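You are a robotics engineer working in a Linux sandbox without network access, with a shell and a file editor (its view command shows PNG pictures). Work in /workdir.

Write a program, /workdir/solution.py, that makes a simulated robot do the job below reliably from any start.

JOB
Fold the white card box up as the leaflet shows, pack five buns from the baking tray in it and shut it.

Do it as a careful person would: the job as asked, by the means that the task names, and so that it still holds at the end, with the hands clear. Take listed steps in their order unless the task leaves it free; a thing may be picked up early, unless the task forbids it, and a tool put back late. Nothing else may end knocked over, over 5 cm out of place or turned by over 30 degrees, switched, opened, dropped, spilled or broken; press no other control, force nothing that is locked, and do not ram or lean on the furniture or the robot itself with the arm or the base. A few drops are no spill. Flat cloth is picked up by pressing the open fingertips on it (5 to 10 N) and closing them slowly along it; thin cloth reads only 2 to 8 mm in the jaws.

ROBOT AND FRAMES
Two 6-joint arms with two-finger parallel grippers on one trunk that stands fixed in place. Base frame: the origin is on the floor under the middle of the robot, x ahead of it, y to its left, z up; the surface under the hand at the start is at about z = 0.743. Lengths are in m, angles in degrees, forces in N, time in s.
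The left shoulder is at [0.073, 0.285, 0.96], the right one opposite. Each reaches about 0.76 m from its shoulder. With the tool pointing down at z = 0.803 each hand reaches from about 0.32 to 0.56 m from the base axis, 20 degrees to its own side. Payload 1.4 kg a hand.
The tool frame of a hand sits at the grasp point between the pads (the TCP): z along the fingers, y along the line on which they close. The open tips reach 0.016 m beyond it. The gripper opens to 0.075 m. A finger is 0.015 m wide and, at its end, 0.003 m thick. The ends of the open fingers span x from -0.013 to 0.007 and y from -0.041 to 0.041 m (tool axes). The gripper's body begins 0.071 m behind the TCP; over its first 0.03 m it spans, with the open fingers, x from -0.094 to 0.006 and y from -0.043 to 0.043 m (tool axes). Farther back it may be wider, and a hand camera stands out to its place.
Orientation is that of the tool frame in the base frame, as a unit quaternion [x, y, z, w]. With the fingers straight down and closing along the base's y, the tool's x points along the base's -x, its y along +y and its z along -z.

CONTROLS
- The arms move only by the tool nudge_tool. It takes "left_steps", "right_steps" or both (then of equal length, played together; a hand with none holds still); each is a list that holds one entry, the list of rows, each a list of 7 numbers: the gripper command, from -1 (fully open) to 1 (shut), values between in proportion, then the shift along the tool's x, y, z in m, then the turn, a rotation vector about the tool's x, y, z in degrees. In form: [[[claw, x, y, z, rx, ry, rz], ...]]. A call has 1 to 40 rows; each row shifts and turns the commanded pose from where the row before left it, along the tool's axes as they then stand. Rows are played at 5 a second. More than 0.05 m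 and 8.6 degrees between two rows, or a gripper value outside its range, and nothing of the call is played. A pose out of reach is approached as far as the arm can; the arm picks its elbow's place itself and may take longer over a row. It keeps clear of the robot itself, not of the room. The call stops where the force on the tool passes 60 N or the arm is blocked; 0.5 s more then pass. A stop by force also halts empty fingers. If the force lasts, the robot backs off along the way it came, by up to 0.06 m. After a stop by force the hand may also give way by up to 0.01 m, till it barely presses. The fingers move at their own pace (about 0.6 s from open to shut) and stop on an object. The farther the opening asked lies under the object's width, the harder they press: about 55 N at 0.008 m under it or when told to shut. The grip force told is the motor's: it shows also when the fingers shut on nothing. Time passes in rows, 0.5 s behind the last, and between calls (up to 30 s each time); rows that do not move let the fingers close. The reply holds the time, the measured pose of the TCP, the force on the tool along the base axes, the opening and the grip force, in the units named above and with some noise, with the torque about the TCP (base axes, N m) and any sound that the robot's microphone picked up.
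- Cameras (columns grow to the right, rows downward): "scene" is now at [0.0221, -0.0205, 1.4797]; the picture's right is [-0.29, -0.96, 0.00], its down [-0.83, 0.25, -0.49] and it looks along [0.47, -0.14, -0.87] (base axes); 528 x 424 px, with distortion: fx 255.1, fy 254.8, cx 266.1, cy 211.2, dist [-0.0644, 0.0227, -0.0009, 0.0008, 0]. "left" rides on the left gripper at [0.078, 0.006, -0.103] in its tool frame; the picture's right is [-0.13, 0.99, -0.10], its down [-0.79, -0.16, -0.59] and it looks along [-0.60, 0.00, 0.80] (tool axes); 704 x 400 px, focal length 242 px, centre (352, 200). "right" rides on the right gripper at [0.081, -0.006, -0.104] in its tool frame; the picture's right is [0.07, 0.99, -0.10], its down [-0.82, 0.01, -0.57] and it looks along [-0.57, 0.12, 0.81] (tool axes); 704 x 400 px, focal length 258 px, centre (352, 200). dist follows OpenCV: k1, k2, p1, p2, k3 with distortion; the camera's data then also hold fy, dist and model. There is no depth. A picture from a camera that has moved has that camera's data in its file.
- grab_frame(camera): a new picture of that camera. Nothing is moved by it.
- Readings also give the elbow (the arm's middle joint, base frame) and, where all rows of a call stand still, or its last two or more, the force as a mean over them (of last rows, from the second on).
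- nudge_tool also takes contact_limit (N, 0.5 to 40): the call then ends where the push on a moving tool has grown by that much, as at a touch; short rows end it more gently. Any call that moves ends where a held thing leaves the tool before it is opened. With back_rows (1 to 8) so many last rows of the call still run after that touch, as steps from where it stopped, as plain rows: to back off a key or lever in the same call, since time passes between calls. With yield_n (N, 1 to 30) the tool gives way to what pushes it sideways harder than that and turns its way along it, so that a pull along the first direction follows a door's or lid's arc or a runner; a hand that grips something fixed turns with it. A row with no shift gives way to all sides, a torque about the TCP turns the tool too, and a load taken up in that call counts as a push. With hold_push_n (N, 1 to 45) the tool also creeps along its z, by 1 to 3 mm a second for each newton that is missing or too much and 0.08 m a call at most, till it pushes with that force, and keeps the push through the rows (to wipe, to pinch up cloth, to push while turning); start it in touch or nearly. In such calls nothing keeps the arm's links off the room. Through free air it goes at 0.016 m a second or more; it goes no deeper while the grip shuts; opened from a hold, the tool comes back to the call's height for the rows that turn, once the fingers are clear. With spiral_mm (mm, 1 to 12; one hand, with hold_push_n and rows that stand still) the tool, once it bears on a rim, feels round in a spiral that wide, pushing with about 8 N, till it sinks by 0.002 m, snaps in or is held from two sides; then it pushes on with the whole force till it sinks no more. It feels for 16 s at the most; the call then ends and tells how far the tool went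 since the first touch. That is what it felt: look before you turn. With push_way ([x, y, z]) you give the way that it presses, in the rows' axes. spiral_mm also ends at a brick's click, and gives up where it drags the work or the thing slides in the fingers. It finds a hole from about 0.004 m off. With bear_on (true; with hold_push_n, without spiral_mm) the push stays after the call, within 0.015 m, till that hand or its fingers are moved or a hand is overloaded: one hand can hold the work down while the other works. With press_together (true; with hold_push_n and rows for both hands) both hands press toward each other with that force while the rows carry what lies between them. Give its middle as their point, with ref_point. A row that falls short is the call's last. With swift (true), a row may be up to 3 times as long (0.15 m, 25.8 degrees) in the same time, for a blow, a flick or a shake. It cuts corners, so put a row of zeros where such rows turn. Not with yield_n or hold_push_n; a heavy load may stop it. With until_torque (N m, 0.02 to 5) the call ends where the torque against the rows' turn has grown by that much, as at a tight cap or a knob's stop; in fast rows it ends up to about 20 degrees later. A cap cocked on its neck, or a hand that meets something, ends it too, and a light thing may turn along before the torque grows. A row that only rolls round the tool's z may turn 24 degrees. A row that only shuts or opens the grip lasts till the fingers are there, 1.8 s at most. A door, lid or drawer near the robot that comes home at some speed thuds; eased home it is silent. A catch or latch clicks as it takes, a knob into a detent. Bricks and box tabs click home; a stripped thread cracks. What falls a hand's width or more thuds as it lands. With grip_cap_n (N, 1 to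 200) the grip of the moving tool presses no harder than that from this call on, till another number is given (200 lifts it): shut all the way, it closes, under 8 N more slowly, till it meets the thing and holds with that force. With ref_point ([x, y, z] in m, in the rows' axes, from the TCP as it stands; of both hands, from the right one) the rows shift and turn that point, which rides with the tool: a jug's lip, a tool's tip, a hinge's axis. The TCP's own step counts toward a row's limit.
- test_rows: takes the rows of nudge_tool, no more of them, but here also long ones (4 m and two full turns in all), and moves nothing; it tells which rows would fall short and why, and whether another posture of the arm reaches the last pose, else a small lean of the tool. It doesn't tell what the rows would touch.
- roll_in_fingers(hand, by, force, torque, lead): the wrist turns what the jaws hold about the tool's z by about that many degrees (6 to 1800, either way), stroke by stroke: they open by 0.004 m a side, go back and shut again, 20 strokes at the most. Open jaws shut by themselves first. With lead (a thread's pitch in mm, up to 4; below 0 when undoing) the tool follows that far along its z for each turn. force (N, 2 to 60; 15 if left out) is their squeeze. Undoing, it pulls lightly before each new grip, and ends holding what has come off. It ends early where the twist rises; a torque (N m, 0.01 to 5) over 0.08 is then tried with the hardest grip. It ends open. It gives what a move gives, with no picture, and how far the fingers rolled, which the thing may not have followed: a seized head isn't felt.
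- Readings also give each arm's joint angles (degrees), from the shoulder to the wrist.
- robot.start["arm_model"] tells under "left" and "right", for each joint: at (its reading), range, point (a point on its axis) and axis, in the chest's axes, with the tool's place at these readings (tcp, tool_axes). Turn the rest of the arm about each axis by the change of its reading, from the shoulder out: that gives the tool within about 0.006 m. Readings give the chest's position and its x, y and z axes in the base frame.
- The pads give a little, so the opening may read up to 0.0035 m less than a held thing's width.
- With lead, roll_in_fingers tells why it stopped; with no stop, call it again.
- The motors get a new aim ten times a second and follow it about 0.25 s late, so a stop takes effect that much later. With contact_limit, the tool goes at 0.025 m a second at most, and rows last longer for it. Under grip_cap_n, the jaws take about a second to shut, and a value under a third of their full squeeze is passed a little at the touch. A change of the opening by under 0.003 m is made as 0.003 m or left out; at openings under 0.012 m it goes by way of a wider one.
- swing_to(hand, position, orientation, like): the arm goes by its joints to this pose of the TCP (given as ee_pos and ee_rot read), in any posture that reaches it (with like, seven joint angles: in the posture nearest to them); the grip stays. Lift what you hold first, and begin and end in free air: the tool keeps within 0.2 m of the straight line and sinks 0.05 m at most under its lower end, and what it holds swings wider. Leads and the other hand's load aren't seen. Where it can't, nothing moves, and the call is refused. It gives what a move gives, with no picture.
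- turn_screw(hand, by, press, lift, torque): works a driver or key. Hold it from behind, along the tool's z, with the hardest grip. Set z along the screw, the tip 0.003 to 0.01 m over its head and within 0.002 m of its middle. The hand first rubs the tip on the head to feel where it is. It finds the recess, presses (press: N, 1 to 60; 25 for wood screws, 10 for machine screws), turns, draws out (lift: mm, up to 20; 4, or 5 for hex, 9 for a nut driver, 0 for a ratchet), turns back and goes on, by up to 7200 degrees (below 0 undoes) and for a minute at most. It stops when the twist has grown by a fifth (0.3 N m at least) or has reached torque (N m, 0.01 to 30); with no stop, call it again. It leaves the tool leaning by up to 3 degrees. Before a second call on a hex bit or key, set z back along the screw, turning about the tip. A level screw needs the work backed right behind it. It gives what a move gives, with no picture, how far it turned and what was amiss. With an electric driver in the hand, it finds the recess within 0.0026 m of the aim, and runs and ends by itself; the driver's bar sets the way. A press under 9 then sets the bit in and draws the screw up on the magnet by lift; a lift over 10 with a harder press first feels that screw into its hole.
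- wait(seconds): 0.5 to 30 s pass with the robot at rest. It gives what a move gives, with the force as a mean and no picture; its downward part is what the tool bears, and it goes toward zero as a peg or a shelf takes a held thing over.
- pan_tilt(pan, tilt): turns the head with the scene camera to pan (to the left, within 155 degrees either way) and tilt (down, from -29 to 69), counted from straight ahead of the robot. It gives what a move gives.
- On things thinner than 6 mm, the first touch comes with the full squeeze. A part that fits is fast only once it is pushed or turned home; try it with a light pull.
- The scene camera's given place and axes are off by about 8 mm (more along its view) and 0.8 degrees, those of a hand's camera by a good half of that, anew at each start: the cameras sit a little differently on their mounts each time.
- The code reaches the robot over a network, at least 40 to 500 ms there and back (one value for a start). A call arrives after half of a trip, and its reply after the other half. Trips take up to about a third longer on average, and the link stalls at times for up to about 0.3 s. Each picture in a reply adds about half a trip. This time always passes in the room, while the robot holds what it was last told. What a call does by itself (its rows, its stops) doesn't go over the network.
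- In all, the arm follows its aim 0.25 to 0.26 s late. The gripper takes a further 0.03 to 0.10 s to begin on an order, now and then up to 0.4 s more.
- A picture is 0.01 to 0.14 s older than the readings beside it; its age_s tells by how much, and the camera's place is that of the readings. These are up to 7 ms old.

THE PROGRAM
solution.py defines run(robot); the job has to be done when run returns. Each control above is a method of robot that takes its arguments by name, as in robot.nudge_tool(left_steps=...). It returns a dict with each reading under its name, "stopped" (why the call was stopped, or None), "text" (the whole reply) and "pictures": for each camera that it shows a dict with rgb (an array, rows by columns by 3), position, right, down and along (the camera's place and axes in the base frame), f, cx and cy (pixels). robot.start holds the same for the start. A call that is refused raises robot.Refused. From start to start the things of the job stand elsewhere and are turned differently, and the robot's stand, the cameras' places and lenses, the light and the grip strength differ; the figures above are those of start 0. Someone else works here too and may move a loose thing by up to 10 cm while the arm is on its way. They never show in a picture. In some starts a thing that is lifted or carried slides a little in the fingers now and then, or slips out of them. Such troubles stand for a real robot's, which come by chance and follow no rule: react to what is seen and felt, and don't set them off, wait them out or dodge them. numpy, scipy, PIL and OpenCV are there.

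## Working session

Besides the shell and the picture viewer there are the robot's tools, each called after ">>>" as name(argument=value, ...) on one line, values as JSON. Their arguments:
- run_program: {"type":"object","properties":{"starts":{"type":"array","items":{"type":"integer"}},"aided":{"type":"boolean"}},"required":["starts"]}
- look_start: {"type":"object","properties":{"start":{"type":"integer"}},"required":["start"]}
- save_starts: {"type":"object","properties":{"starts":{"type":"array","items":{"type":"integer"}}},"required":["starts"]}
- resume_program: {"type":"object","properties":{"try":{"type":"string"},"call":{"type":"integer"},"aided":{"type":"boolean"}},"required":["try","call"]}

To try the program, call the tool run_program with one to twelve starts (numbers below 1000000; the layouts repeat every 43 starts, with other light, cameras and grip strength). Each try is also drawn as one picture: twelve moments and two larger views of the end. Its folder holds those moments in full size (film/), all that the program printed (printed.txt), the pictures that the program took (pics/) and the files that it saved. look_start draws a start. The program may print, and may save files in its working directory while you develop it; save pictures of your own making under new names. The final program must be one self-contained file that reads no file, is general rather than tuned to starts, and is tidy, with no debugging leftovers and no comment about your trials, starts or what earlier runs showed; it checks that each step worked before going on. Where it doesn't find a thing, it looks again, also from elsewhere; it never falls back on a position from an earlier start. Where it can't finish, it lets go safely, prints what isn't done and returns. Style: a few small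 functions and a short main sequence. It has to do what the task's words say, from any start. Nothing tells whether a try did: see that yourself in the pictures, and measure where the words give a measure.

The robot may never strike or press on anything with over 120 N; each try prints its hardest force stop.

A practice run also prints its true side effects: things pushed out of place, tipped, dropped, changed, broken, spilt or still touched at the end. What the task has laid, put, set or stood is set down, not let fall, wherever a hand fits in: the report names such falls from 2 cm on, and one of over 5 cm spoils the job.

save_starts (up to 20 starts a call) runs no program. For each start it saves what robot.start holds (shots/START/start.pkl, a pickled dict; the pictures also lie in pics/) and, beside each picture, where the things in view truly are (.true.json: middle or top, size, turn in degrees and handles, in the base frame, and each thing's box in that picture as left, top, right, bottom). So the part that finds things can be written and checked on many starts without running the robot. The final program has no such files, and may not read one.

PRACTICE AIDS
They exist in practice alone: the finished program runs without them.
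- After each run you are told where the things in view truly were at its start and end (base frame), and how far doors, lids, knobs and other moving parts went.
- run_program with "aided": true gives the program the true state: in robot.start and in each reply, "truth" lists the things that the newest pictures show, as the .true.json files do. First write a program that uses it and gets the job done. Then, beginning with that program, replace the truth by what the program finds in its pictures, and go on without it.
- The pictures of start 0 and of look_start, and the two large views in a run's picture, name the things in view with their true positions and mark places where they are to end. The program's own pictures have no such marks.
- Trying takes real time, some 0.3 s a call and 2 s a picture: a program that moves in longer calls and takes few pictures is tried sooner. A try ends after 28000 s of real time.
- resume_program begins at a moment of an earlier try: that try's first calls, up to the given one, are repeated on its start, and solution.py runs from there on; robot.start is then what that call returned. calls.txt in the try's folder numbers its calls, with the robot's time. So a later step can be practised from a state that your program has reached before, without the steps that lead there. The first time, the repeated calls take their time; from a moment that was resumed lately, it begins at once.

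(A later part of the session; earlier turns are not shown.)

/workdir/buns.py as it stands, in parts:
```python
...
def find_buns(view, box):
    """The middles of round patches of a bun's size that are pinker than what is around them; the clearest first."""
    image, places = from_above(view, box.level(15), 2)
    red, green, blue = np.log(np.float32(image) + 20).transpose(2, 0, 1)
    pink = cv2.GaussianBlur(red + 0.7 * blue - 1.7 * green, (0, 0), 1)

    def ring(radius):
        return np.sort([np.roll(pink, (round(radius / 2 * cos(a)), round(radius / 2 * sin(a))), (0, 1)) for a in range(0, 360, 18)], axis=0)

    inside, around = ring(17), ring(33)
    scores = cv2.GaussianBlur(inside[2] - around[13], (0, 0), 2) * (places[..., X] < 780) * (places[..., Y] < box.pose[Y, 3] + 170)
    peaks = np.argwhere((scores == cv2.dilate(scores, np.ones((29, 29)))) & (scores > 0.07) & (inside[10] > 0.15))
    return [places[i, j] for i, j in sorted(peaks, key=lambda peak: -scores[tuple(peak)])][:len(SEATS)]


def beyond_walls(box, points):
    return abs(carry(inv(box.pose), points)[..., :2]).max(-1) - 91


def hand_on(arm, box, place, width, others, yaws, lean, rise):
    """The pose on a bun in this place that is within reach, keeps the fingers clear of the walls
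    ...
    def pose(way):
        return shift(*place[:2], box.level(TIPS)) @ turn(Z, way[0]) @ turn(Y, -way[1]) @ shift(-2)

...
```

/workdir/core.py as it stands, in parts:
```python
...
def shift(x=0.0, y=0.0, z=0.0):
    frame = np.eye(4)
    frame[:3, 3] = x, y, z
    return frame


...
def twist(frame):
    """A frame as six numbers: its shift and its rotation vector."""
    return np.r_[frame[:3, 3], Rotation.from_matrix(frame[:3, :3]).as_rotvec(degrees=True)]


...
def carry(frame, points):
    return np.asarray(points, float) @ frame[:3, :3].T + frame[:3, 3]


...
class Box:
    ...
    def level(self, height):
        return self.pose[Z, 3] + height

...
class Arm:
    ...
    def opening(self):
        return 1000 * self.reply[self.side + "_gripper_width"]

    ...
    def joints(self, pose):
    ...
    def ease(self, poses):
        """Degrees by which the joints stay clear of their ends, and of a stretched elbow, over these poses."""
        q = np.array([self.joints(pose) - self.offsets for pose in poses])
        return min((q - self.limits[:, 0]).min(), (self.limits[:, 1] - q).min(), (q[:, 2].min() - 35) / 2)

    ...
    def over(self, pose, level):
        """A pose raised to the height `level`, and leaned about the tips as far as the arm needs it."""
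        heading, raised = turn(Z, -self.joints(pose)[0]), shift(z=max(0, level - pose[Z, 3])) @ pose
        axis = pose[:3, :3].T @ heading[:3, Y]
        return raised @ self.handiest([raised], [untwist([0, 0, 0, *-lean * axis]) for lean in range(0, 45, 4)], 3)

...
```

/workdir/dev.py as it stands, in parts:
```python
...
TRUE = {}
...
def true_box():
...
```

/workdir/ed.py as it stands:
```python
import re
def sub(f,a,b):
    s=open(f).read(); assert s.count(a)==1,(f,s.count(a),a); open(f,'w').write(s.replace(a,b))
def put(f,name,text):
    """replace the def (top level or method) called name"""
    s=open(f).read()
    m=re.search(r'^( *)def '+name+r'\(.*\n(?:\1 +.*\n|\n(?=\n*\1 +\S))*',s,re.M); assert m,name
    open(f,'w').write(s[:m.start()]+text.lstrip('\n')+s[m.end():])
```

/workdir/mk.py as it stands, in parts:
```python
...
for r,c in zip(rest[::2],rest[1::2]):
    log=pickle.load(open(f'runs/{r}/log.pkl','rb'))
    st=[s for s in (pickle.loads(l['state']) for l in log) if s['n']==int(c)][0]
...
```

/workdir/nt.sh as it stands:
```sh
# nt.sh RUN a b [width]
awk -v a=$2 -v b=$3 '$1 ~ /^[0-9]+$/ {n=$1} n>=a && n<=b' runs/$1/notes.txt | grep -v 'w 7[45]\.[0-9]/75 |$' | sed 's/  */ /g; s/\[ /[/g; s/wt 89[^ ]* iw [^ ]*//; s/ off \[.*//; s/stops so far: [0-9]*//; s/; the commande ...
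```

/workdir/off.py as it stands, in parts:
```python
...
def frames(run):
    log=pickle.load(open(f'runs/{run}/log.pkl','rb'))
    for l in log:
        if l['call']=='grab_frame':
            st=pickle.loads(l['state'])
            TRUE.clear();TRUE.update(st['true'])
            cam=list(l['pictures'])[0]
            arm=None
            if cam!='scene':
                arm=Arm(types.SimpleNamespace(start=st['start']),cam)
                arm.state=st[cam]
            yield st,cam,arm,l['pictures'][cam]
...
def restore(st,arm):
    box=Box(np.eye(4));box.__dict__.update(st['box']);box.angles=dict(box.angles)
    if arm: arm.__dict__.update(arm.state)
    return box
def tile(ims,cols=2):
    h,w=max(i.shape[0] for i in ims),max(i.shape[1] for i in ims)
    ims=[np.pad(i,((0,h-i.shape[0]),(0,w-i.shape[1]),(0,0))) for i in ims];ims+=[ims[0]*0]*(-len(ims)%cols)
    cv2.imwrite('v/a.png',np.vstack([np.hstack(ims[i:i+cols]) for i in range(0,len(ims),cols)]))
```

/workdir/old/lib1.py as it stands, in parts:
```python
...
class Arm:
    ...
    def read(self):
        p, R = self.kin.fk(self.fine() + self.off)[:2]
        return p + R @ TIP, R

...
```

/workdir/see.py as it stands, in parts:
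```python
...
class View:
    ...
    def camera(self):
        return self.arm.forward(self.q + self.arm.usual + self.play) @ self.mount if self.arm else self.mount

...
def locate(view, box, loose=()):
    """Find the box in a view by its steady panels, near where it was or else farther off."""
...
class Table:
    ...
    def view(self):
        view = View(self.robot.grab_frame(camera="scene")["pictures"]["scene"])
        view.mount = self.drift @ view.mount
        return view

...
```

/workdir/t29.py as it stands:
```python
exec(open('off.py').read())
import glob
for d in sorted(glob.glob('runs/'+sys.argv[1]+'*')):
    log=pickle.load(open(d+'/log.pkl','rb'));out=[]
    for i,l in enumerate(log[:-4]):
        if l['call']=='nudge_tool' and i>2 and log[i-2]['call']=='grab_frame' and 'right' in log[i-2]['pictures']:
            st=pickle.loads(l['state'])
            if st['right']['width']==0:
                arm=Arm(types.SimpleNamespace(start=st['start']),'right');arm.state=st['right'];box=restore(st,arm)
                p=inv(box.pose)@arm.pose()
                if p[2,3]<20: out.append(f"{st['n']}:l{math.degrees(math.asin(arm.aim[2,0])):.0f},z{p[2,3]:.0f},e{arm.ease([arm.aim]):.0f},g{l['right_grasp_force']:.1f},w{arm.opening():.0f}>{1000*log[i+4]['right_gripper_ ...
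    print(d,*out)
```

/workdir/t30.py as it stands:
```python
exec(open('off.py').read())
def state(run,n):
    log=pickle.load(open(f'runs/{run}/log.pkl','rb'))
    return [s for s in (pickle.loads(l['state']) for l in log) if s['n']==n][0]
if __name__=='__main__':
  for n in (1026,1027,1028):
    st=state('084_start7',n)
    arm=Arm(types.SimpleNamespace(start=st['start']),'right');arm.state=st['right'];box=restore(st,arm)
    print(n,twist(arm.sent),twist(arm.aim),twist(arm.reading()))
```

```bash
cd /workdir; ./nt.sh 086_start7 1027 1400 140
```

```text
1029 pan_ | 393 132 733 -6 Ls89 LB87 RB87 bw30 Lw91 Rw90 fl37
 approach 0.65 pose err [2. 1.7 0.5 -0.3]  lid 8/-1 fl 43/37
1036 1259s r [2 -98 38] err [2 0 0 0 0 0] w 0.0/0 |
1046 1266s l [0 281 141] err [0 0 1 0 0 0] w 74.5/75 F[4 5 0] g0 |
1048 1268s l [0 258 155] err [0 1 1 0 0 0] w 74.5/75 F[4 5 0] g0 | lid2
1050 1268s l [2 232 166] err [2 0 0 0 0 0] w 74.5/75 | lid3
1052 1270s l [1 205 174] err [1 0 0 0 0 0] w 74.5/75 | lid4
1054 1270s l [0 179 180] err [0 0 0 0 0 0] w 74.5/75 | 393 133 733 -6 lid5
1056 1272s l [-1 156 183] err [-1 2 -1 0 0 0] w 74.5/75 | 393 132 733 -6 lid6
1058 1273s l [0 129 154] err [0 0 3 -1 0 0] w 74.5/75 | bw84 lid8
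1060 1274s l [0 117 116] err [0 0 -1 0 0 0] w 74.5/75 | LB90 RB90 bw88
1062 1275s l [0 108 114] err [0 2 -2 0 0 0] w 74.5/75 | 393 131 733 -6 bw90 lid10
1064 1276s l [1 97 112] err [1 2 0 0 0 0] w 74.5/75 | lid17
1066 1277s l [1 88 104] err [1 0 2 0 -1 0] w 74.5/75 | lid24
1068 1278s l [1 80 97] err [1 -2 5 -1 0 0] w 74.7/75 | lid30
1070 1279s l [0 76 84] err [0 -2 3 -1 0 0] w 74.7/75 | lid38
1072 1280s l [-1 73 74] err [-1 -4 2 -1 0 0] w 74.7/75 | lid46
1074 1281s l [-1 72 68] err [-1 -2 1 -1 0 0] w 74.7/75 | lid52
1076 1282s l [-1 70 62] err [-1 -2 1 -1 0 0] w 74.7/75 | lid60
1078 1283s l [-1 69 57] err [-1 0 1 -1 0 0] w 74.7/75 | lid67
## ajar call 1078 box 393 131 733 -6 Ls?89 Rs?89 LF?90 RF?90 LB90 RB90 fw90 wt81 iw98 bw90 lid67 Lw91 Rw?90 fl37
1080 1284s r [1 -134 87] err [1 -2 -1 0 0 0] w 0.0/0 |
1082 1286s r [0 -115 87] err [0 0 1 0 0 0] w 0.0/0 |
1084 1287s r [-1 -108 77] err [-1 1 0 0 0 0] w 0.0/0 | fl38
1086 1288s r [0 -107 70] err [0 -4 -1 -1 0 0] w 0.0/0 | bw89 lid69 fl43
1088 1289s r [-1 -102 58] err [-1 -8 -6 -2 0 0] w 0.0/0 F[-5 -4 2] g30 | LB89 RB89 bw86 lid73 fl54
1090 1290s r [-2 -96 53] err [-2 -10 -7 -2 0 0] w 0.0/0 F[-4 -6 0] g29 | bw85 lid74 fl65
1092 1291s r [-2 -92 53] err [-2 -14 -7 -3 1 0] w 0.0/0 | wt80 lid73 fl72
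1094 1292s r [-2 -74 57] err [-2 -4 -3 -1 1 0] w 0.0/0 | iw99 lid70 fl96
1096 1293s r [0 -64 61] err [0 6 1 1 0 0] w 0.0/0 | fl109
1098 1294s l [0 72 58] err [0 4 5 0 0 1] w 74.7/75 F[-2 4 8] g1 | 394 131 733 -6 bw87 lid68 fl112
1100 1295s l [0 69 58] err [0 2 7 -2 0 0] w 74.7/75 F[-2 8 9] g0 | LB90 RB90 bw90 lid66 fl114
1102 1296s l [0 68 57] err [0 2 9 -2 0 0] w 74.7/75 F[-4 10 15] g0 | fl112
1104 1297s l [1 68 55] err [1 1 9 -2 0 0] w 74.7/75 F[-5 9 18] g1 | lid70 fl110
1106 1298s l [1 67 50] err [1 0 7 -1 0 0] w 74.7/75 F[-3 7 16] g1 | lid76 fl108
1108 1300s r [0 -136 73] err [0 -1 -2 0 0 0] w 0.0/0 | lid90 fl90
1110 1302s l [1 65 35] err [1 -1 -5 0 0 0] w 74.7/75 F[-1 4 14] g0 | lid92 fl89
1112 1302s l [2 65 36] err [2 -2 -1 -1 0 0] w 74.7/75 F[-2 6 13] g0 | 394 130 733 -6
1114 1304s l [2 65 36] err [2 -1 2 -1 0 0] w 74.7/75 F[-3 6 14] g0 |
1117 1306s l [0 71 62] err [0 -1 0 0 0 0] w 74.7/75 | 394 131 733 -6 fl88
1121 wait |
1122 wait |
1123 wait |
## end call 1125 box 394 131 733 -6 Ls89 Rs89 LF?90 RF?90 LB?90 RB?90 fw90 wt80 iw99 bw90 lid92 Lw91 Rw?90 fl?88
```

```bash
cd /workdir && cat > /tmp/v.py <<'EOF'
exec(open('off.py').read())
r=sys.argv[1];ns=[int(a) for a in sys.argv[2:]]
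log=pickle.load(open(f'runs/{r}/log.pkl','rb'))
N={pickle.loads(l['state'])['n']:l for l in log}
ims=[]
for n in ns:
    cam,p=list(N[n]['pictures'].items())[0]
    im=np.ascontiguousarray(np.asarray(p['rgb'])[...,::-1])
    if cam=='scene': im=np.ascontiguousarray(cv2.resize(im,None,fx=2,fy=2,interpolation=cv2.INTER_CUBIC)[230:630,180:884])
    cv2.putText(im,str(n),(4,16),0,.5,(0,0,255));ims.append(im)
tile(ims)
EOF
cp /tmp/v.py pic.py; python3 pic.py 086_start7 1115 1119 1124 1125
```

```text
(no output)
```

View /workdir/v/a.png

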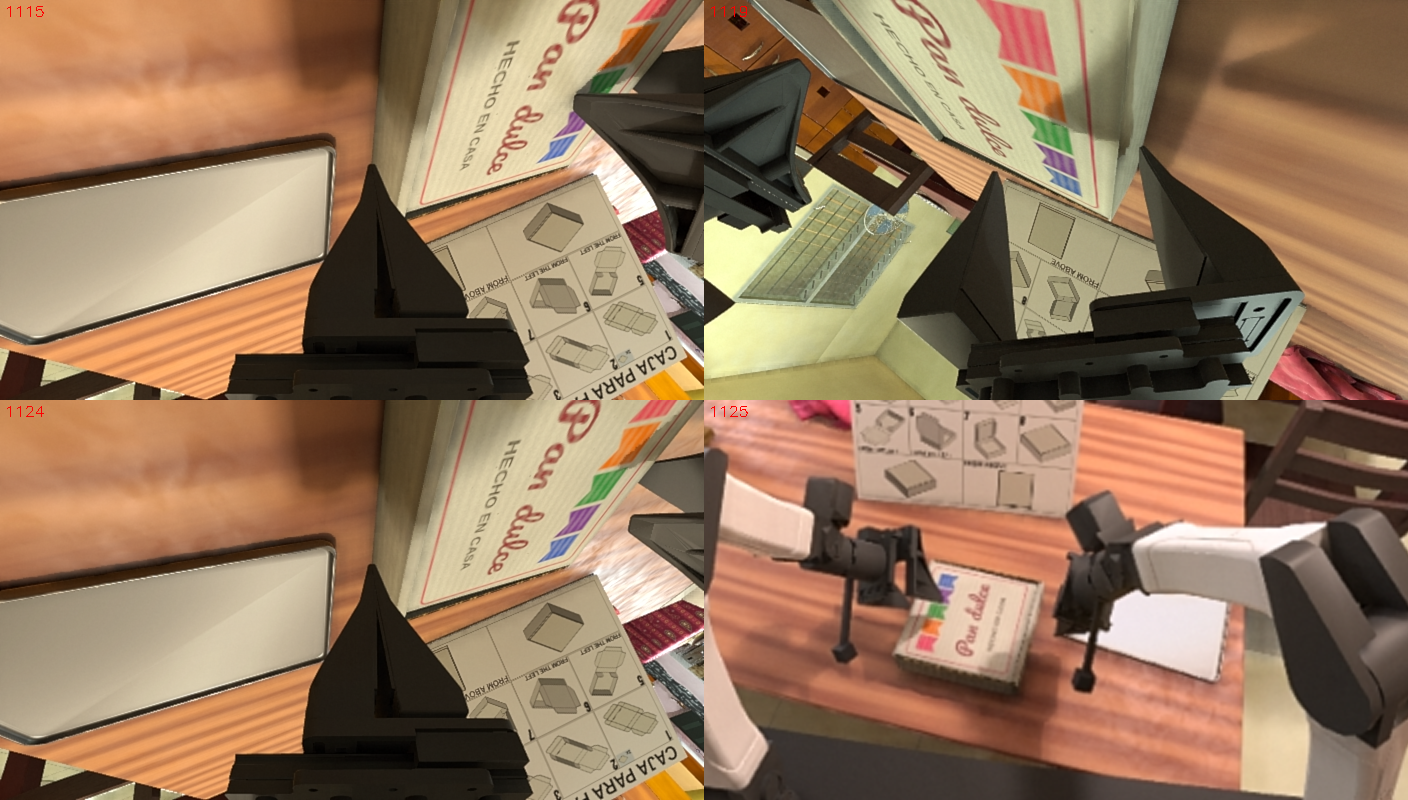

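```bash
cd /workdir && cat > t31.py <<'EOF'
# collect bun frames
exec(open('off.py').read())
import glob,os
out=[]
for d in sorted(glob.glob('runs/084_*')):
    run=d[5:]
    txt=open(d+'/notes.txt').read()
    m=re.search(r'## 8 \S+ call (\d+)',txt)
    if not m: continue
    a=int(m[1]);m=re.search(r'## 9 \S+ call (\d+)',txt);b=int(m[1]) if m else 9999
    for st,cam,arm,p in frames(run):
        if a<st['n']<=b:
            out.append((run,st,cam,p))
pickle.dump(out,open('bunframes.pkl','wb'));print(len(out))
EOF
python3 t31.py; cat > /tmp/e.py <<'EOF'
import sys; sys.path.insert(0,'.')
from ed import *
sub('buns.py','''    inside, around = ring(17), ring(33)
    scores = cv2.GaussianBlur(inside[2] - around[13], (0, 0), 2) * (places[..., X] < 780) * (places[..., Y] < box.pose[Y, 3] + 170)
''','''    inside, around = ring(17), ring(33)
    near = norm(places - view.camera()[:3, 3], axis=2) < (330 if view.arm else 1100)
    scores = cv2.GaussianBlur(inside[2] - np.where(beyond_walls(box, places) < 0, around[2], around[13]), (0, 0), 2) * near * (places[..., Y] < box.pose[Y, 3] + 170)
''')
EOF
python3 /tmp/e.py; cat > t32.py <<'EOF'
exec(''.join(open(f+'.py').read() for f in 'core see fold buns job'.split()))
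fb=find_buns
exec(open('off.py').read())
for run,st,cam,p in pickle.load(open('bunframes.pkl','rb')):
    if cam!='scene': continue
    TRUE.clear();TRUE.update(st['true'])
    box=restore(st,None);v=View(p);v.mount=pickle.load(open(f'runs/{run}/table.pkl','rb'))['drift']@v.mount
    ok=locate(v,box,['back wall'])
    B=[carry(inv(box.pose),b)[:2] for b in fb(v,box)];T=[carry(inv(true_box().pose),b)[:2] for b in TRUE['buns']]
    print(run[9:],st['n'],int(ok),f'{v.share:.2f}',len(B),len(T),[round(min(norm(b-t) for b in B)) for t in T],[np.round(b) for b in B if min(norm(b-t) for t in T)>20])
EOF
python3 t32.py
```

```text
309
0 1177 1 0.85 5 5 [8, 7, 6, 6, 7] []
0 1199 1 0.85 5 5 [7, 7, 6, 7, 7] []
0 1221 1 0.87 5 5 [7, 8, 7, 7, 8] []
0 1240 1 0.87 5 5 [8, 5, 7, 8, 8] []
0 1262 1 0.88 5 5 [6, 6, 7, 8, 9] []
0 1284 1 0.88 5 5 [6, 6, 7, 9, 9] []
0 1306 1 0.86 5 5 [7, 6, 7, 7, 9] []
0 1325 1 0.89 5 5 [7, 5, 7, 6, 7] []
12 1152 1 0.82 5 5 [3, 2, 1, 3, 1] []
12 1174 1 0.84 5 5 [4, 2, 1, 3, 1] []
12 1196 1 0.83 5 5 [4, 1, 1, 3, 1] []
12 1218 1 0.84 5 5 [4, 3, 1, 3, 1] []
12 1240 1 0.86 5 5 [5, 4, 1, 3, 2] []
12 1262 1 0.84 5 5 [3, 4, 5, 3, 1] []
12 1284 1 0.84 5 5 [4, 4, 6, 5, 1] []
12 1306 1 0.82 5 5 [4, 4, 8, 6, 4] []
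12 1328 1 0.80 5 5 [4, 2, 9, 5, 3] []
12 1350 1 0.83 3 5 [3, 4, 62, 45, 4] []
12 1374 1 0.81 3 5 [9, 3, 9, 42, 9] []
12 1389 0 0.30 3 5 [53, 42, 95, 71, 138] [array([-68.,  73.]), array([13., 82.]), array([-48., 136.])]
12 1411 0 0.22 3 5 [33, 37, 88, 46, 136] [array([-53.,  80.]), array([38., 55.]), array([-24., 133.])]
12 1426 0 0.23 3 5 [32, 35, 86, 43, 134] [array([-55.,  78.]), array([36., 53.]), array([-24., 131.])]
12 1441 0 0.22 2 5 [26, 18, 72, 33, 122] [array([35., 40.])]
12 1456 0 0.21 3 5 [5, 11, 66, 37, 118] [array([12., 58.])]
12 1487 0 0.33 3 5 [19, 23, 69, 51, 112] [array([-56.,  70.]), array([-18.,  47.])]
12 1488 0 0.25 4 5 [24, 78, 38, 24, 40] [array([ 65., -48.]), array([23., 11.]), array([-26., -27.]), array([ 13., -50.])]
12 1510 0 0.38 4 5 [23, 68, 38, 29, 59] [array([ 64., -24.]), array([-23.,   5.]), array([34., 53.]), array([ 13., -46.])]
12 1525 0 0.27 5 5 [21, 74, 42, 27, 24] [array([ 66., -30.]), array([38., 47.]), array([-19.,   1.]), array([ 15., -52.]), array([-34., -39.])]
12 1550 0 0.27 4 5 [30, 18, 52, 22, 64] [array([39.,  7.]), array([-11.,  -6.]), array([27., 87.])]
12 1569 0 0.27 4 5 [30, 18, 54, 20, 65] [array([-9., -6.]), array([39.,  7.]), array([29., 87.])]
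12 1570 0 0.36 4 5 [27, 37, 45, 28, 41] [array([30., 59.]), array([ 37., -23.]), array([-13., -35.]), array([-36.,  32.])]
12 1590 0 0.38 4 5 [26, 40, 46, 28, 41] [array([32., 57.]), array([-11., -37.]), array([ 39., -25.]), array([-32.,  32.])]
12 1610 0 0.37 4 5 [30, 46, 51, 21, 47] [array([40., 55.]), array([ 43., -29.]), array([ -5., -37.]), array([-24.,  30.])]
12 1625 0 0.36 4 5 [32, 59, 57, 23, 51] [array([ 47., -33.]), array([  1., -43.]), array([48., 49.]), array([-12.,  23.])]
12 1646 0 0.45 4 5 [27, 54, 74, 8, 68] [array([72., 66.]), array([ 63., -14.]), array([-2., 41.])]
12 1668 0 0.36 4 5 [46, 42, 68, 5, 65] [array([53., -7.]), array([-20.,  48.]), array([33., 79.])]
12 1690 0 0.40 4 5 [31, 17, 65, 9, 62] [array([34., 59.]), array([51., -5.])]
12 1712 0 0.33 4 5 [36, 17, 43, 20, 60] [array([36., 67.]), array([43., -1.])]
12 1734 0 0.44 5 5 [29, 18, 48, 20, 66] [array([32., 59.]), array([-56.,  42.]), array([45., -1.])]
12 1762 0 0.32 5 5 [31, 20, 35, 36, 92] [array([36., 61.]), array([46.,  1.]), array([-18.,  20.]), array([-60.,  36.])]
12 1784 0 0.35 4 5 [15, 20, 35, 39, 88] [array([54., 73.]), array([-22.,  18.]), array([-58.,  36.])]
12 1800 0 0.29 4 5 [15, 20, 35, 39, 88] [array([54., 73.]), array([-22.,  18.]), array([-58.,  36.])]
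28 1166 1 0.84 5 5 [7, 10, 8, 11, 7] []
28 1188 1 0.81 5 5 [8, 9, 10, 6, 7] []
28 1210 1 0.84 5 5 [5, 5, 4, 3, 2] []
28 1225 1 0.85 5 5 [5, 6, 6, 3, 4] []
28 1242 1 0.82 5 5 [8, 3, 4, 5, 2] []
28 1264 1 0.82 5 5 [8, 6, 7, 7, 6] []
28 1286 1 0.82 5 5 [6, 6, 3, 5, 3] []
28 1316 1 0.81 5 5 [7, 6, 9, 3, 3] []
28 1317 1 0.81 5 5 [6, 4, 10, 5, 6] []
28 1341 1 0.90 4 5 [6, 4, 53, 12, 11] []
28 1354 1 0.91 4 5 [5, 5, 55, 11, 10] []
33 1032 1 0.78 5 5 [6, 6, 6, 7, 5] []
33 1054 1 0.76 5 5 [5, 6, 6, 5, 6] []
33 1076 1 0.84 5 5 [5, 6, 7, 6, 6] []
33 1098 1 0.76 5 5 [5, 4, 4, 5, 6] []
33 1120 1 0.88 5 5 [5, 5, 6, 6, 6] []
33 1142 1 0.85 5 5 [5, 7, 3, 6, 6] []
33 1164 1 0.91 5 5 [5, 5, 4, 6, 6] []
33 1186 1 0.75 5 5 [6, 6, 5, 5, 6] []
33 1208 1 0.72 5 5 [6, 6, 5, 5, 6] []
37 924 1 0.86 5 5 [2, 4, 4, 3, 4] []
37 939 1 0.87 5 5 [4, 4, 4, 4, 4] []
37 959 1 0.84 5 5 [5, 4, 3, 3, 4] []
37 974 1 0.84 5 5 [4, 3, 3, 3, 3] []
37 996 1 0.84 5 5 [4, 5, 4, 2, 3] []
37 1018 1 0.84 5 5 [4, 4, 4, 3, 3] []
37 1038 1 0.85 5 5 [4, 5, 4, 3, 3] []
37 1058 1 0.86 5 5 [4, 3, 3, 3, 5] []
37 1078 1 0.85 5 5 [4, 3, 3, 4, 3] []
37 1100 1 0.86 5 5 [4, 5, 4, 3, 3] []
37 1122 1 0.85 5 5 [3, 5, 3, 3, 4] []
37 1144 1 0.87 5 5 [3, 3, 5, 3, 4] []
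37 1166 1 0.87 5 5 [4, 5, 5, 4, 3] []
37 1188 1 0.82 5 5 [3, 5, 4, 4, 2] []
7 874 1 0.86 5 5 [7, 6, 6, 7, 5] []
7 896 1 0.84 5 5 [6, 6, 6, 8, 8] []
7 918 1 0.83 5 5 [6, 6, 6, 7, 7] []
7 940 1 0.82 5 5 [8, 6, 6, 8, 6] []
7 962 1 0.83 5 5 [7, 4, 6, 8, 6] []
7 984 1 0.84 5 5 [7, 6, 7, 6, 8] []
7 1006 1 0.82 5 5 [7, 6, 7, 6, 8] []
7 1028 1 0.83 5 5 [7, 6, 7, 5, 5] []
7 1050 1 0.82 4 5 [7, 6, 7, 5, 8] []
7 1069 1 0.83 4 5 [7, 6, 7, 5, 8] []
7 1070 1 0.83 4 5 [7, 6, 7, 5, 8] []
7 1089 1 0.82 4 5 [7, 6, 7, 6, 8] []
7 1090 1 0.81 4 5 [7, 6, 7, 6, 8] []
7 1109 1 0.82 4 5 [7, 6, 7, 6, 8] []
```

```bash
cd /workdir && ./nt.sh 084_start28 1205 1360 200; python3 pic.py 084_start28 1225 1286 1317 1341
```

```text
1205 1726s l [36 57 6] err [-1 0 -2 0 0 0] w 47.0/0 |
1207 1730s l [35 60 71] err [-2 0 -2 0 0 0] w 57.0/57 |
1209 1737s l [-277 351 214] err [-3 -1 -2 0 0 0] w 74.9/75 | 464 112 745 -10 bw33
 buns [159 -230] [62 -273] [239 -185] [235 -281] [33 52] true [37 55 14] [243 -184 15] [239 -279 15] [63 -271 15] [161 -229 15]
 buns [42 -287] [11 2] [133 -246] [203 -207] true [37 55 14] [243 -185 15] [239 -280 15] [63 -271 15] [160 -229 15]
 buns [40 -285] [7 -1] [125 -249] [198 -210] [212 -286] true [37 55 14] [243 -185 15] [239 -280 15] [63 -271 15] [160 -229 15]
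1218 1757s r [37 -285 6] err [-1 0 -2 0 0 0] w 0.0/0 |
1220 1759s r [38 -285 20] err [0 1 1 0 0 0] w 0.0/0 |
1222 1763s r [27 -289 84] err [-1 0 1 0 0 0] w 55.0/55 |
 buns [158 -230] [86 -265] [234 -281] [238 -185] [33 52] true [37 55 14] [243 -184 15] [240 -279 15] [89 -264 15] [162 -229 15]
 buns [66 -278] [136 -245] [207 -206] [19 4] true [37 55 14] [243 -185 15] [240 -279 15] [88 -264 15] [161 -229 15]
 buns [62 -279] [134 -246] [11 2] [201 -209] true [37 55 14] [243 -185 15] [240 -279 15] [88 -264 15] [161 -229 15]
1233 1783s r [58 -276 8] err [-2 4 0 0 0 0] w 24.3/0 | stopped in row 17 (right hand): the held thing left the tool
1235 1786s r [59 -279 7] err [-1 0 0 0 0 0] w 0.0/0 |
1237 1787s r [60 -279 18] err [-1 0 -1 0 0 0] w 0.0/0 |
1239 1791s r [51 -283 81] err [0 0 -2 0 0 0] w 54.4/55 |
 buns [238 -185] [160 -230] [237 -281] [33 52] [108 -254] true [37 55 14] [110 -254 15] [240 -279 15] [243 -184 15] [162 -229 15]
 buns [141 -247] [217 -205] [86 -272] true [37 55 14] [110 -254 15] [240 -279 15] [243 -185 15] [161 -229 15]
 buns [139 -245] [206 -209] [84 -272] [21 1] true [37 55 14] [110 -254 15] [240 -279 15] [243 -185 15] [161 -229 15]
1250 1812s r [82 -272 2] err [0 0 -5 0 0 0] w 46.7/0 |
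1252 1814s r [83 -272 16] err [1 1 -3 0 0 0] w 46.7/0 |
1254 1820s r [-2 3 71] err [-2 0 -3 0 0 0] w 46.7/0 |
 approach 0.52 pose err [11.1 1. -0.8 1.1]  lid 8/-1 Lw 85/82 fl 47/40
1257 1824s r [2 3 72] err [2 0 -2 0 0 0] w 46.7/0 F[7 6 0] g3 |
1259 1827s r [1 3 11] err [1 0 -1 0 0 0] w 46.7/0 |
1261 1831s r [3 -12 73] err [3 1 1 0 0 0] w 57.0/57 F[8 6 0] g0 |
 buns [156 -230] [236 -186] [234 -282] [-2 10] [38 54] true [38 56 14] [3 13 14] [240 -279 15] [243 -184 15] [162 -229 15]
 buns [-4 5] [34 49] true [38 56 14] [3 13 14] [240 -279 15] [243 -184 15] [161 -229 15]
 buns [40 54] [-4 7] [158 -234] [259 -302] [241 -190] true [38 56 14] [3 13 14] [240 -279 15] [243 -184 15] [161 -229 15]
1272 1856s l [-7 9 6] err [-1 2 -2 0 0 0] w 47.4/0 |
1274 1858s l [-6 8 18] err [0 1 -2 0 1 0] w 47.4/0 |
1276 1863s l [-38 58 41] err [-1 1 -2 0 0 0] w 47.4/0 |
 approach 0.76 pose err [0.5 -0.3 -0.8 1. ]  lid 8/-1 Lw 85/82 fl 47/40
1279 1866s l [-36 57 43] err [1 0 0 0 0 0] w 47.4/0 |
1281 1868s l [-37 56 9] err [0 -1 1 0 0 0] w 47.4/0 |
1283 1872s l [-36 60 74] err [1 1 1 0 0 0] w 57.3/57 |
 buns [159 -230] [-41 48] [239 -185] [237 -280] [35 52] true [38 56 14] [-37 53 14] [240 -279 15] [243 -184 15] [162 -229 15]
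 buns [144 -250] [222 -206] [216 -298] true [38 56 14] [-37 53 14] [240 -279 15] [243 -184 15] [162 -229 15]
1291 1888s r [143 -251 69] err [1 0 2 0 0 0] w 74.9/75 F[-10 -2 0] g0 |
 buns [142 -251] [218 -208] [214 -300] true [38 56 14] [-36 53 14] [240 -279 15] [243 -185 15] [161 -229 15]
1294 1896s r [140 -251 6] err [0 1 -2 0 0 0] w 48.6/0 |
1296 1898s r [140 -250 19] err [0 2 0 0 0 0] w 48.6/0 F[10 2 -2] g2 |
1298 1903s r [105 -152 72] err [105 -156 -2 -7 5 -45] w 17.3/0 F[-6 -2 -2] g0 | stopped in row 12 (right hand): the held thing left the tool
1300 1906s r [2 5 77] err [2 1 4 0 0 0] w 0.0/0 |
 approach 0.58 pose err [11.2 7.6 -0.8 1.4]  lid 8/-1 Lw 85/82 fl 47/40
1303 1909s r [0 2 71] err [0 -1 -3 0 0 0] w 0.0/0 F[7 5 -1] g4 |
!! FAILED the right arm can't reach its work ['pack_the_buns:1065', 'move_bun:954', 'to:236', 'fail:154']
1305 1911s r [0 1 69] err [0 -1 -1 0 0 0] w 19.8/20 |
1309 1916s r [-1 1 115] err [-1 -1 -6 0 1 0] w 19.8/20 |
 buns [-39 49] [167 -66] [238 -186] [236 -282] [36 52] true [38 56 14] [-37 53 14] [175 -61 11] [240 -279 15] [243 -184 15]
 buns [176 -76] [284 -356] [244 -202] true [38 56 14] [-37 53 14] [175 -61 11] [240 -279 15] [243 -184 15]
 buns [179 -80] [295 -376] [284 -238] true [38 56 14] [-37 53 14] [175 -61 11] [240 -279 15] [243 -184 15]
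1325 1947s l [176 -81 7] err [-2 -2 0 0 0 0] w 47.4/0 |
1327 1949s l [175 -79 15] err [-3 1 -4 0 1 0] w 47.4/0 F[10 -4 -4] g3 |
1329 1956s l [-3 2 69] err [-3 -1 -3 0 0 0] w 47.4/0 | 398 158 745 -31 RB87 bw32
 approach 0.24 pose err [84.2 1.5 -0.8 22.3]  lid 8/-1 Lw 85/82 fl 47/40
1332 1959s l [-3 2 69] err [-3 -1 -3 0 0 0] w 47.4/0 |
1334 1963s l [-3 4 7] err [-3 1 -3 1 0 0] w 26.6/0 | 391 142 745 -19 Rs90 LB87 fw90 bw31 stopped in row 10 (left hand): the held thing left the tool
1336 1965s l [-1 3 7] err [-1 0 -3 0 0 0] w 24.3/0 | 391 139 745 -18 fw89
1338 1968s l [0 -10 69] err [0 2 -1 0 1 0] w 55.4/55 |
1340 1974s l [-276 347 217] err [0 0 1 0 0 0] w 74.9/75 | lid-2
 buns [-36 52] [336 -161] [345 -256] [38 54] true [39 59 14] [-35 56 14] [34 0 14] [354 -247 15] [344 -153 15]
!! FAILED the right arm can't reach its work ['pack_the_buns:1065', 'move_bun:942', 'take_bun:926', 'travel:254', 'to:236', 'fail:154']
```

View /workdir/v/a.png

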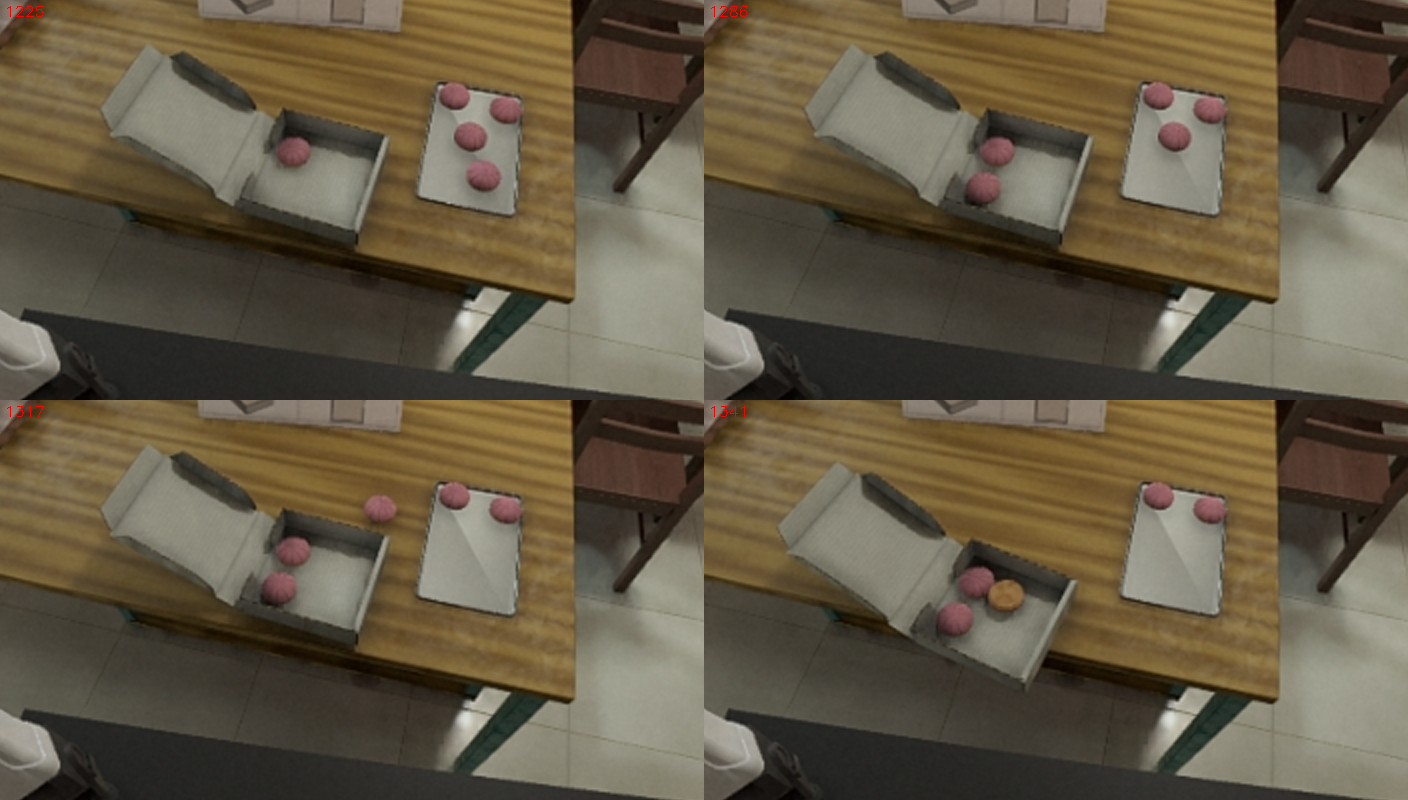

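```bash
cd /workdir && for d in runs/084_* runs/083_start8; do echo $d; grep 'calibrate 0' $d/notes.txt | sed 's/  */ /g' | cut -c1-170; done; cat > t33.py <<'EOF'
exec(''.join(open(f+'.py').read() for f in 'core see fold buns job'.split()))
fb=find_buns
exec(open('off.py').read())
last=None
for run,st,cam,p in pickle.load(open('bunframes.pkl','rb')):
    if cam!='right' or (run=='084_start12' and st['n']>1330): continue
    TRUE.clear();TRUE.update(st['true'])
    arm=Arm(types.SimpleNamespace(start=st['start']),cam);arm.state=st[cam];box=restore(st,arm)
    o=Arm(types.SimpleNamespace(start=st['start']),'left');arm.other=o
    if arm.opening()<70 or (last and last[0]==run and st['n']-last[1]<6): continue
    last=run,st['n']
    v=View(p,arm)
    B=fb(v,box);T=TRUE['buns']
    if not B: print(run,st['n'],'none');continue
    B.sort(key=lambda b:norm(b-arm.pose()[:3,3]))
    print(run[9:],st['n'],np.round(arm.pose()[:2,3]),'lean',round(math.degrees(math.asin(arm.pose()[2,0]))),*[np.round(min((b-t for t in T),key=norm)[:2]).astype(int) for b in B])
EOF
python3 t33.py
```

```text
runs/084_start0
 calibrate 0.93 pose err [6.2 5.4 1.5 1.3] off [ 0.1 -0. -0.2 -0.7 1. -1.5]
 calibrate 0.75 pose err [-9.3 1.4 5.6 -0.5] off [ 0. 0.1 0.1 2.6 -0. -2.3]
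runs/084_start12
 calibrate 0.87 pose err [-14.6 2.9 3.4 -0.9] off [ 0. 0. -0.1 3.6 0.1 -2.7]
 calibrate 0.71 pose err [15.2 -0.9 3.3 -2.2] off [-0.2 -0. -0.1 -1.9 -0.7 1.5]
runs/084_start2
 calibrate 0.89 pose err [11.5 7.3 -1.8 0.7] off [ 0.1 -0.1 0.2 -2.2 2.7 -3. ]
 calibrate 0.77 pose err [-1.6 -5.7 3.3 0.7] off [ 0. -0. 0.1 0.4 -1.7 4.2]
runs/084_start28
 calibrate 0.90 pose err [ 1.8 2.1 -1.9 1.4] off [0. 0.3 0.1 0.5 0.7 1. ]
 calibrate 0.72 pose err [-1. -3.3 3.7 3.9] off [ 0.1 -0. 0.2 -1.1 -0.2 3.6]
runs/084_start33
 calibrate 0.91 pose err [ 9.7 1.1 -1.5 -0. ] off [-0. -0.3 0.2 -2.2 0.4 0.3]
 calibrate 0.74 pose err [11.1 -4.4 5.1 -2.8] off [-0.2 -0.1 -0.2 -0.8 -1.2 2.7]
runs/084_start37
 calibrate 0.88 pose err [15.7 4.2 -2.8 0.4] off [ 0.1 -0. 0.1 -3.4 3. 3.4]
 calibrate 0.63 pose err [12.9 -0.7 4.6 -2. ] off [-0.1 -0.1 -0.2 -1.2 -0.6 -0.6]
runs/084_start7
 calibrate 0.93 pose err [ 2.7 -3.6 0.6 -0.3] off [-0.1 -0.2 -0.2 -0.5 -1.8 -0.2]
 calibrate 0.77 pose err [10. -5. 4.4 -3.8] off [-0.2 0.1 -0.1 1.1 -3.6 -4.3]
runs/083_start8
 calibrate 0.91 pose err [ 24.2 -10. 0.7 -0.5] off [-0. -0.3 -0.4 -5.5 -2.5 0.1]
0 1180 [ 425. -240.] lean 20 [10 -1] [7 2]
0 1224 [ 490. -293.] lean 20 [11  0]
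0 1265 [ 363. -345.] lean 21 [13 -3] [13  0]
0 1287 [ 269. -356.] lean 20 [14 -5] [13  2]
0 1309 [ 340. -418.] lean 20 [13 -4]
12 1155 [ 357. -265.] lean 20 [ 6 -3] [ 7 -1] [-10   1]
12 1199 [ 434. -318.] lean 20 [7 0] [-3 -3]
12 1243 [ 565. -298.] lean 20 [9 5] [8 5]
12 1265 [ 335. -331.] lean 20 [ 7 -3] [-6 -1]
12 1287 [ 512. -383.] lean 20 [10  1]
28 1169 [489. -98.] lean 20 [-9 -8] [ 0 -4] [-15  -5] [-16   0]
28 1213 [ 486. -162.] lean 20 [-12  -8] [-19  -7] [-32  -9]
28 1228 [ 511. -157.] lean 20 [-12  -7] [-16  -7] [-28  -9] [-30 -58]
28 1245 [ 538. -151.] lean 20 [-15  -9] [-12  -9] [-18  -9]
28 1289 [ 591. -137.] lean 24 [-10 -13] [-14 -11] [-15  -8]
33 1035 [475. -82.] lean 20 [5 2] [5 6]
33 1079 [306. -82.] lean 20 [ 7 -6] [ 5 -6] [ 6 -5] [-1 -4]
33 1123 [ 370. -102.] lean 20 [ 8 -3] [15  2] [ 3 -2]
33 1167 [ 469. -156.] lean 20 [9 2] [ 61 132]
33 1189 [ 315. -147.] lean 20 [ 9 -6]
37 927 [572. -48.] lean 24 [3 4] [7 7] [3 8]
37 942 [611. -55.] lean 32 [ 7 10] [ 3 16]
37 962 [608. -66.] lean 28 [5 7] [10  9] [ 3 11]
37 977 [ 570. -119.] lean 20 [10  5] [8 6] [10  5] [ 4 10] [3 9]
37 1021 [644. -79.] lean 36 [10 11] [-1 16]
37 1041 [638. -80.] lean 36 [12 12] [ 1 15]
37 1061 [636. -86.] lean 32 [ 9 11] [ 2 16]
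37 1081 [628. -96.] lean 32 [7 7] [15 10] [ 3 13]
37 1125 [ 615. -208.] lean 20 [12  7] [11  9] [4 9]
37 1147 [ 634. -284.] lean 24 [13  5] [12  5]
37 1169 [ 700. -257.] lean 40 [9 9]
7 877 [421. -39.] lean 20 [5 3] [8 1] [11  6]
7 921 [516. -85.] lean 20 [8 5]
7 965 [ 456. -168.] lean 20 [11  0] [8 2]
7 987 [ 398. -218.] lean 20 [12 -4] [ 2 -6]
7 1009 [ 459. -255.] lean 20 [14  0]
```

```bash
cd /workdir && python3 pic.py 084_start28 1216 1231 1248 1255 1277 1330; python3 t29.py 084 | cut -c1-150 | head -70
```

```text
runs/084_start0 322:l3,z4,e18,g31.9,w0>0 1185:l20,z6,e46,g2.4,w41>41 1226:l20,z5,e38,g3.1,w40>40 1270:l20,z7,e31,g4.2,w39>39 1292:l20,z7,e21,g4.2,w39>
runs/084_start12 322:l7,z6,e15,g33.6,w0>0 1160:l20,z6,e42,g2.7,w48>44 1204:l20,z5,e39,g2.9,w50>50 1248:l20,z9,e17,g3.3,w47>47 1270:l20,z6,e36,g3.4,w48
runs/084_start2 297:l11,z2,e14,g28.1,w0>0
runs/084_start28 296:l7,z4,e13,g20.3,w0>0 1174:l20,z6,e26,g3.2,w48>48 1218:l20,z6,e33,g2.2,w0>55 1233:l20,z8,e29,g0.1,w24>0 1250:l20,z2,e25,g3.1,w47>4
runs/084_start33 269:l3,z3,e15,g32.3,w0>0 1040:l20,z5,e27,g4.0,w40>40 1084:l20,z8,e43,g3.1,w40>40 1128:l20,z6,e43,g3.3,w38>38 1172:l20,z9,e34,g4.1,w39
runs/084_start37 317:l3,z3,e13,g33.4,w0>0 932:l24,z3,e8,g30.0,w2>55 947:l32,z5,e6,g3.9,w44>0 967:l32,z5,e10,g32.6,w2>55 982:l20,z4,e10,g1.9,w42>42 102
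runs/084_start7 274:l3,z3,e12,g29.7,w0>0 882:l20,z7,e32,g3.7,w48>48 926:l20,z7,e21,g3.1,w50>50 970:l20,z8,e36,g4.1,w47>47 992:l20,z6,e46,g3.0,w50>50 1
```

View /workdir/v/a.png

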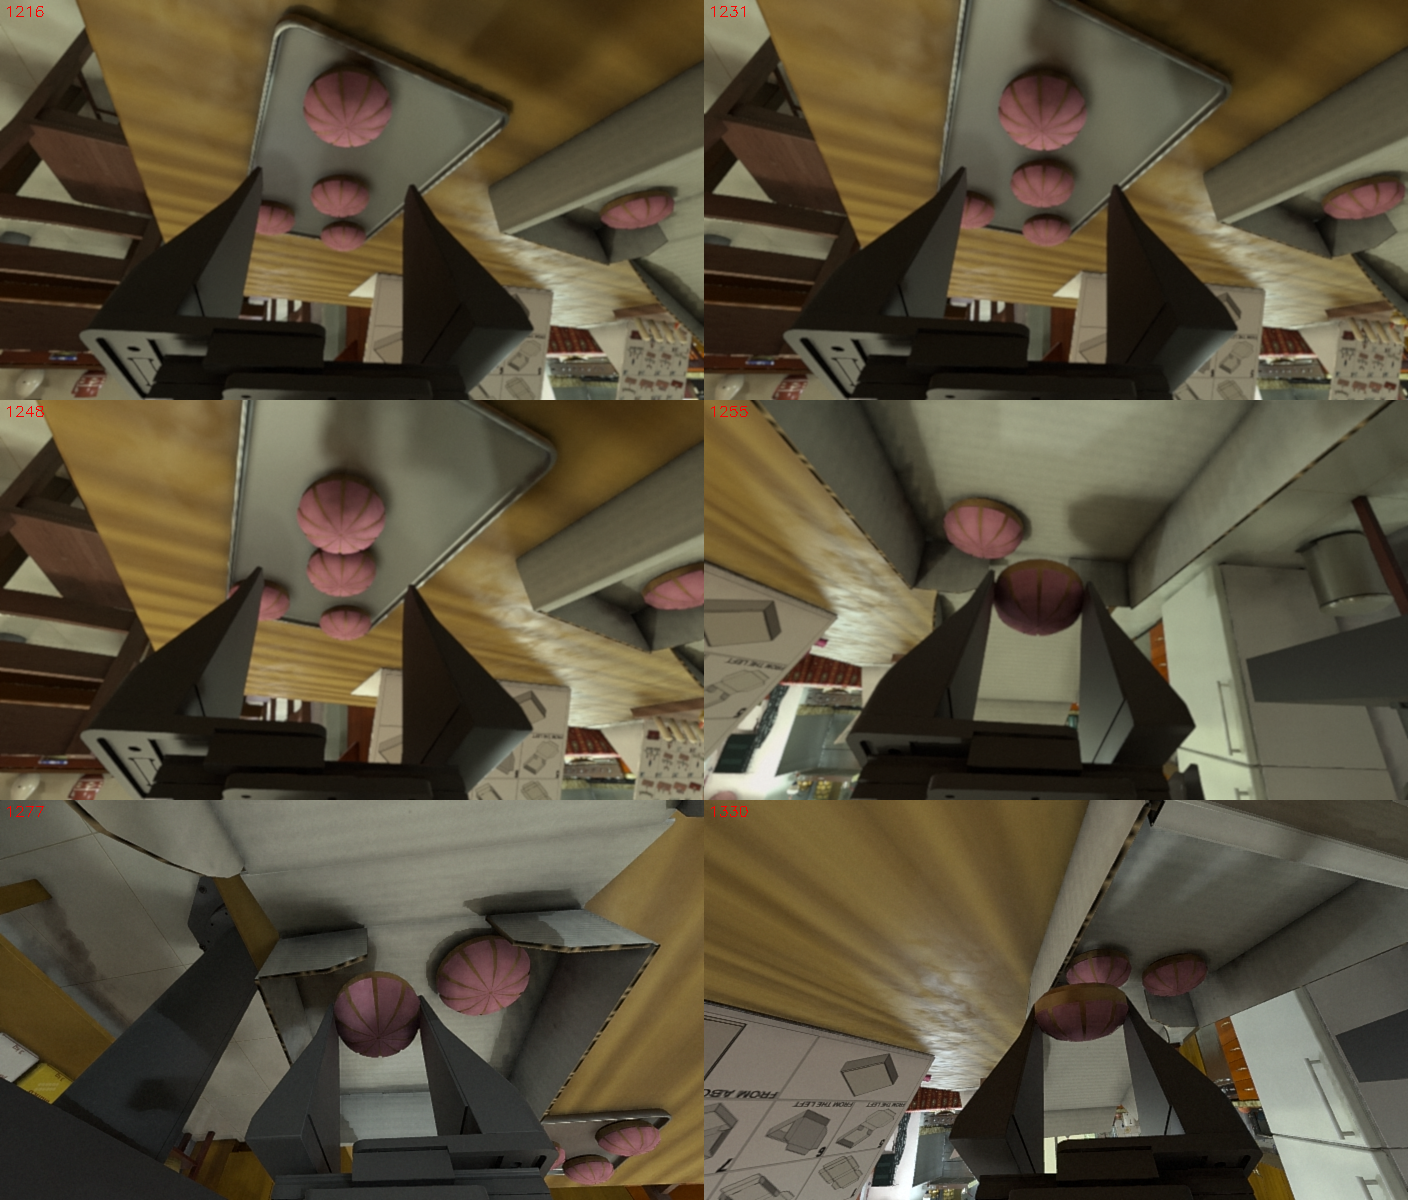

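```bash
cd /workdir && cat > t34.py <<'EOF'
exec(open('t30.py').read().split("if __name__")[0])
def arms(run,n):
    st=state(run,n);A={}
    for s in ('left','right'):
        A[s]=Arm(types.SimpleNamespace(start=st['start']),s);A[s].state=st[s];box=restore(st,A[s])
    A['left'].other,A['right'].other=A['right'],A['left']
    return A['left'],A['right'],box
if __name__=='__main__':
    L,R,box=arms('084_start28',1342)
    print(twist(R.foot),twist(box.pose),R.limits.T)
    for b in (336,-161),(345,-256):
        bun=carry(box.pose,[*b,15])
        hold=hand_on(R,box,bun,68,[],range(-180,180,10),20,65)
        print(bun,norm(bun[:2]-R.foot[:2,3]),twist(hold),R.joints(hold),R.ease([hold]),R.ease([shift(z=60)@hold]),R.joints(R.over(hold,box.level(110))))
    L,R,box=arms('084_start2',893)
    print(twist(box.pose),box.angles['lid flap'])
EOF
python3 t34.py; ./nt.sh 084_start2 878 960 200 | head -60
```

```text
[  39.3 -278.   955.5    0.     0.    -2.7] [397.2 140.3 744.2   0.    0.  -15.4] [[-148.  -88.    2.  -88.    2. -118.]
 [ 173.  118.  175.   88.  178.  118.]]
[ 678.2 -104.3  759.2] 662.111904585536 [ 676.5 -105.   751.5    3.5  -19.8   19.8] [-17.7  85.   13.8  61.3  91.7   4.7] -10.692434883503966 -10.692434883503966 [-17.3  60.   50.4  21.7  93.1   4.2]
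[ 661.6 -198.3  759.2] 627.3964104812488 [ 660.  -198.6  751.     3.1  -35.9    9.7] [-9.6 69.2 49.5 25.4 91.8  2.5] 7.149110487237518 4.340164209169661 [-9.6 57.6 50.2 32.2 92.   2.4]
[387.4 189.4 738.4   0.    0.   -8.2] 50.39449565675622
880 1072s l [-94 0 30] err [-2 0 -2 0 0 0] w 2.4/0 | 421 179 738 -2
882 1076s l [-128 21 80] err [-1 0 2 0 0 0] w 74.7/75 | 385 190 738 -9
 look 0.71 pose err [2.2 -0.6 0.4 1.3]  Lw 94/91
889 1092s r [-2 -28 -9] err [-2 -8 -11 -2 0 0] w 0.0/0 F[-1 0 22] g28 |
 look 0.84 pose err [2.2 -1.4 0.4 0.6]  Lw 94/91 fl 45/48
!! FAILED the left arm can't reach its work ['raise_the_back_wall:1042', 'raise_back:838', 'travel:254', 'to:236', 'fail:154']
897 1100s r [0 -15 6] err [2 12 15 3 0 0] w 19.8/20 | 385 189 738 -9
901 1104s r [-2 -27 40] err [-1 0 -1 0 0 0] w 20.1/20 | 384 188 738 -9
 look 0.80 pose err [4.9 -2.8 0.4 0.8]  Lw 94/91
920 1135s r [-3 -27 -8] err [-3 -7 -10 -2 0 0] w 0.0/0 F[-2 0 21] g27 |
 look 0.84 pose err [2.1 -0.1 0.4 0.4]  Lw 94/91 fl 45/48
!! FAILED the left arm can't reach its work ['raise_the_back_wall:1042', 'raise_back:838', 'travel:254', 'to:236', 'fail:154']
928 1144s r [2 -17 5] err [3 12 13 3 0 0] w 19.8/20 |
932 1147s r [-2 -29 41] err [-1 1 -1 0 1 0] w 20.1/20 | 384 187 738 -9 RB86
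 look 0.79 pose err [4.2 -2.9 0.4 0.9]  Lw 94/91
951 1178s r [-3 -27 -8] err [-3 -7 -9 -2 0 0] w 0.0/0 F[-2 -2 21] g9 |
 look 0.84 pose err [1.5 -0.1 0.4 0.6]  Lw 94/91 fl 45/48
!! FAILED the left arm can't reach its work ['raise_the_back_wall:1042', 'raise_back:838', 'travel:254', 'to:236', 'fail:154']
959 1186s r [1 -20 5] err [2 10 13 3 0 0] w 19.8/20 |
```

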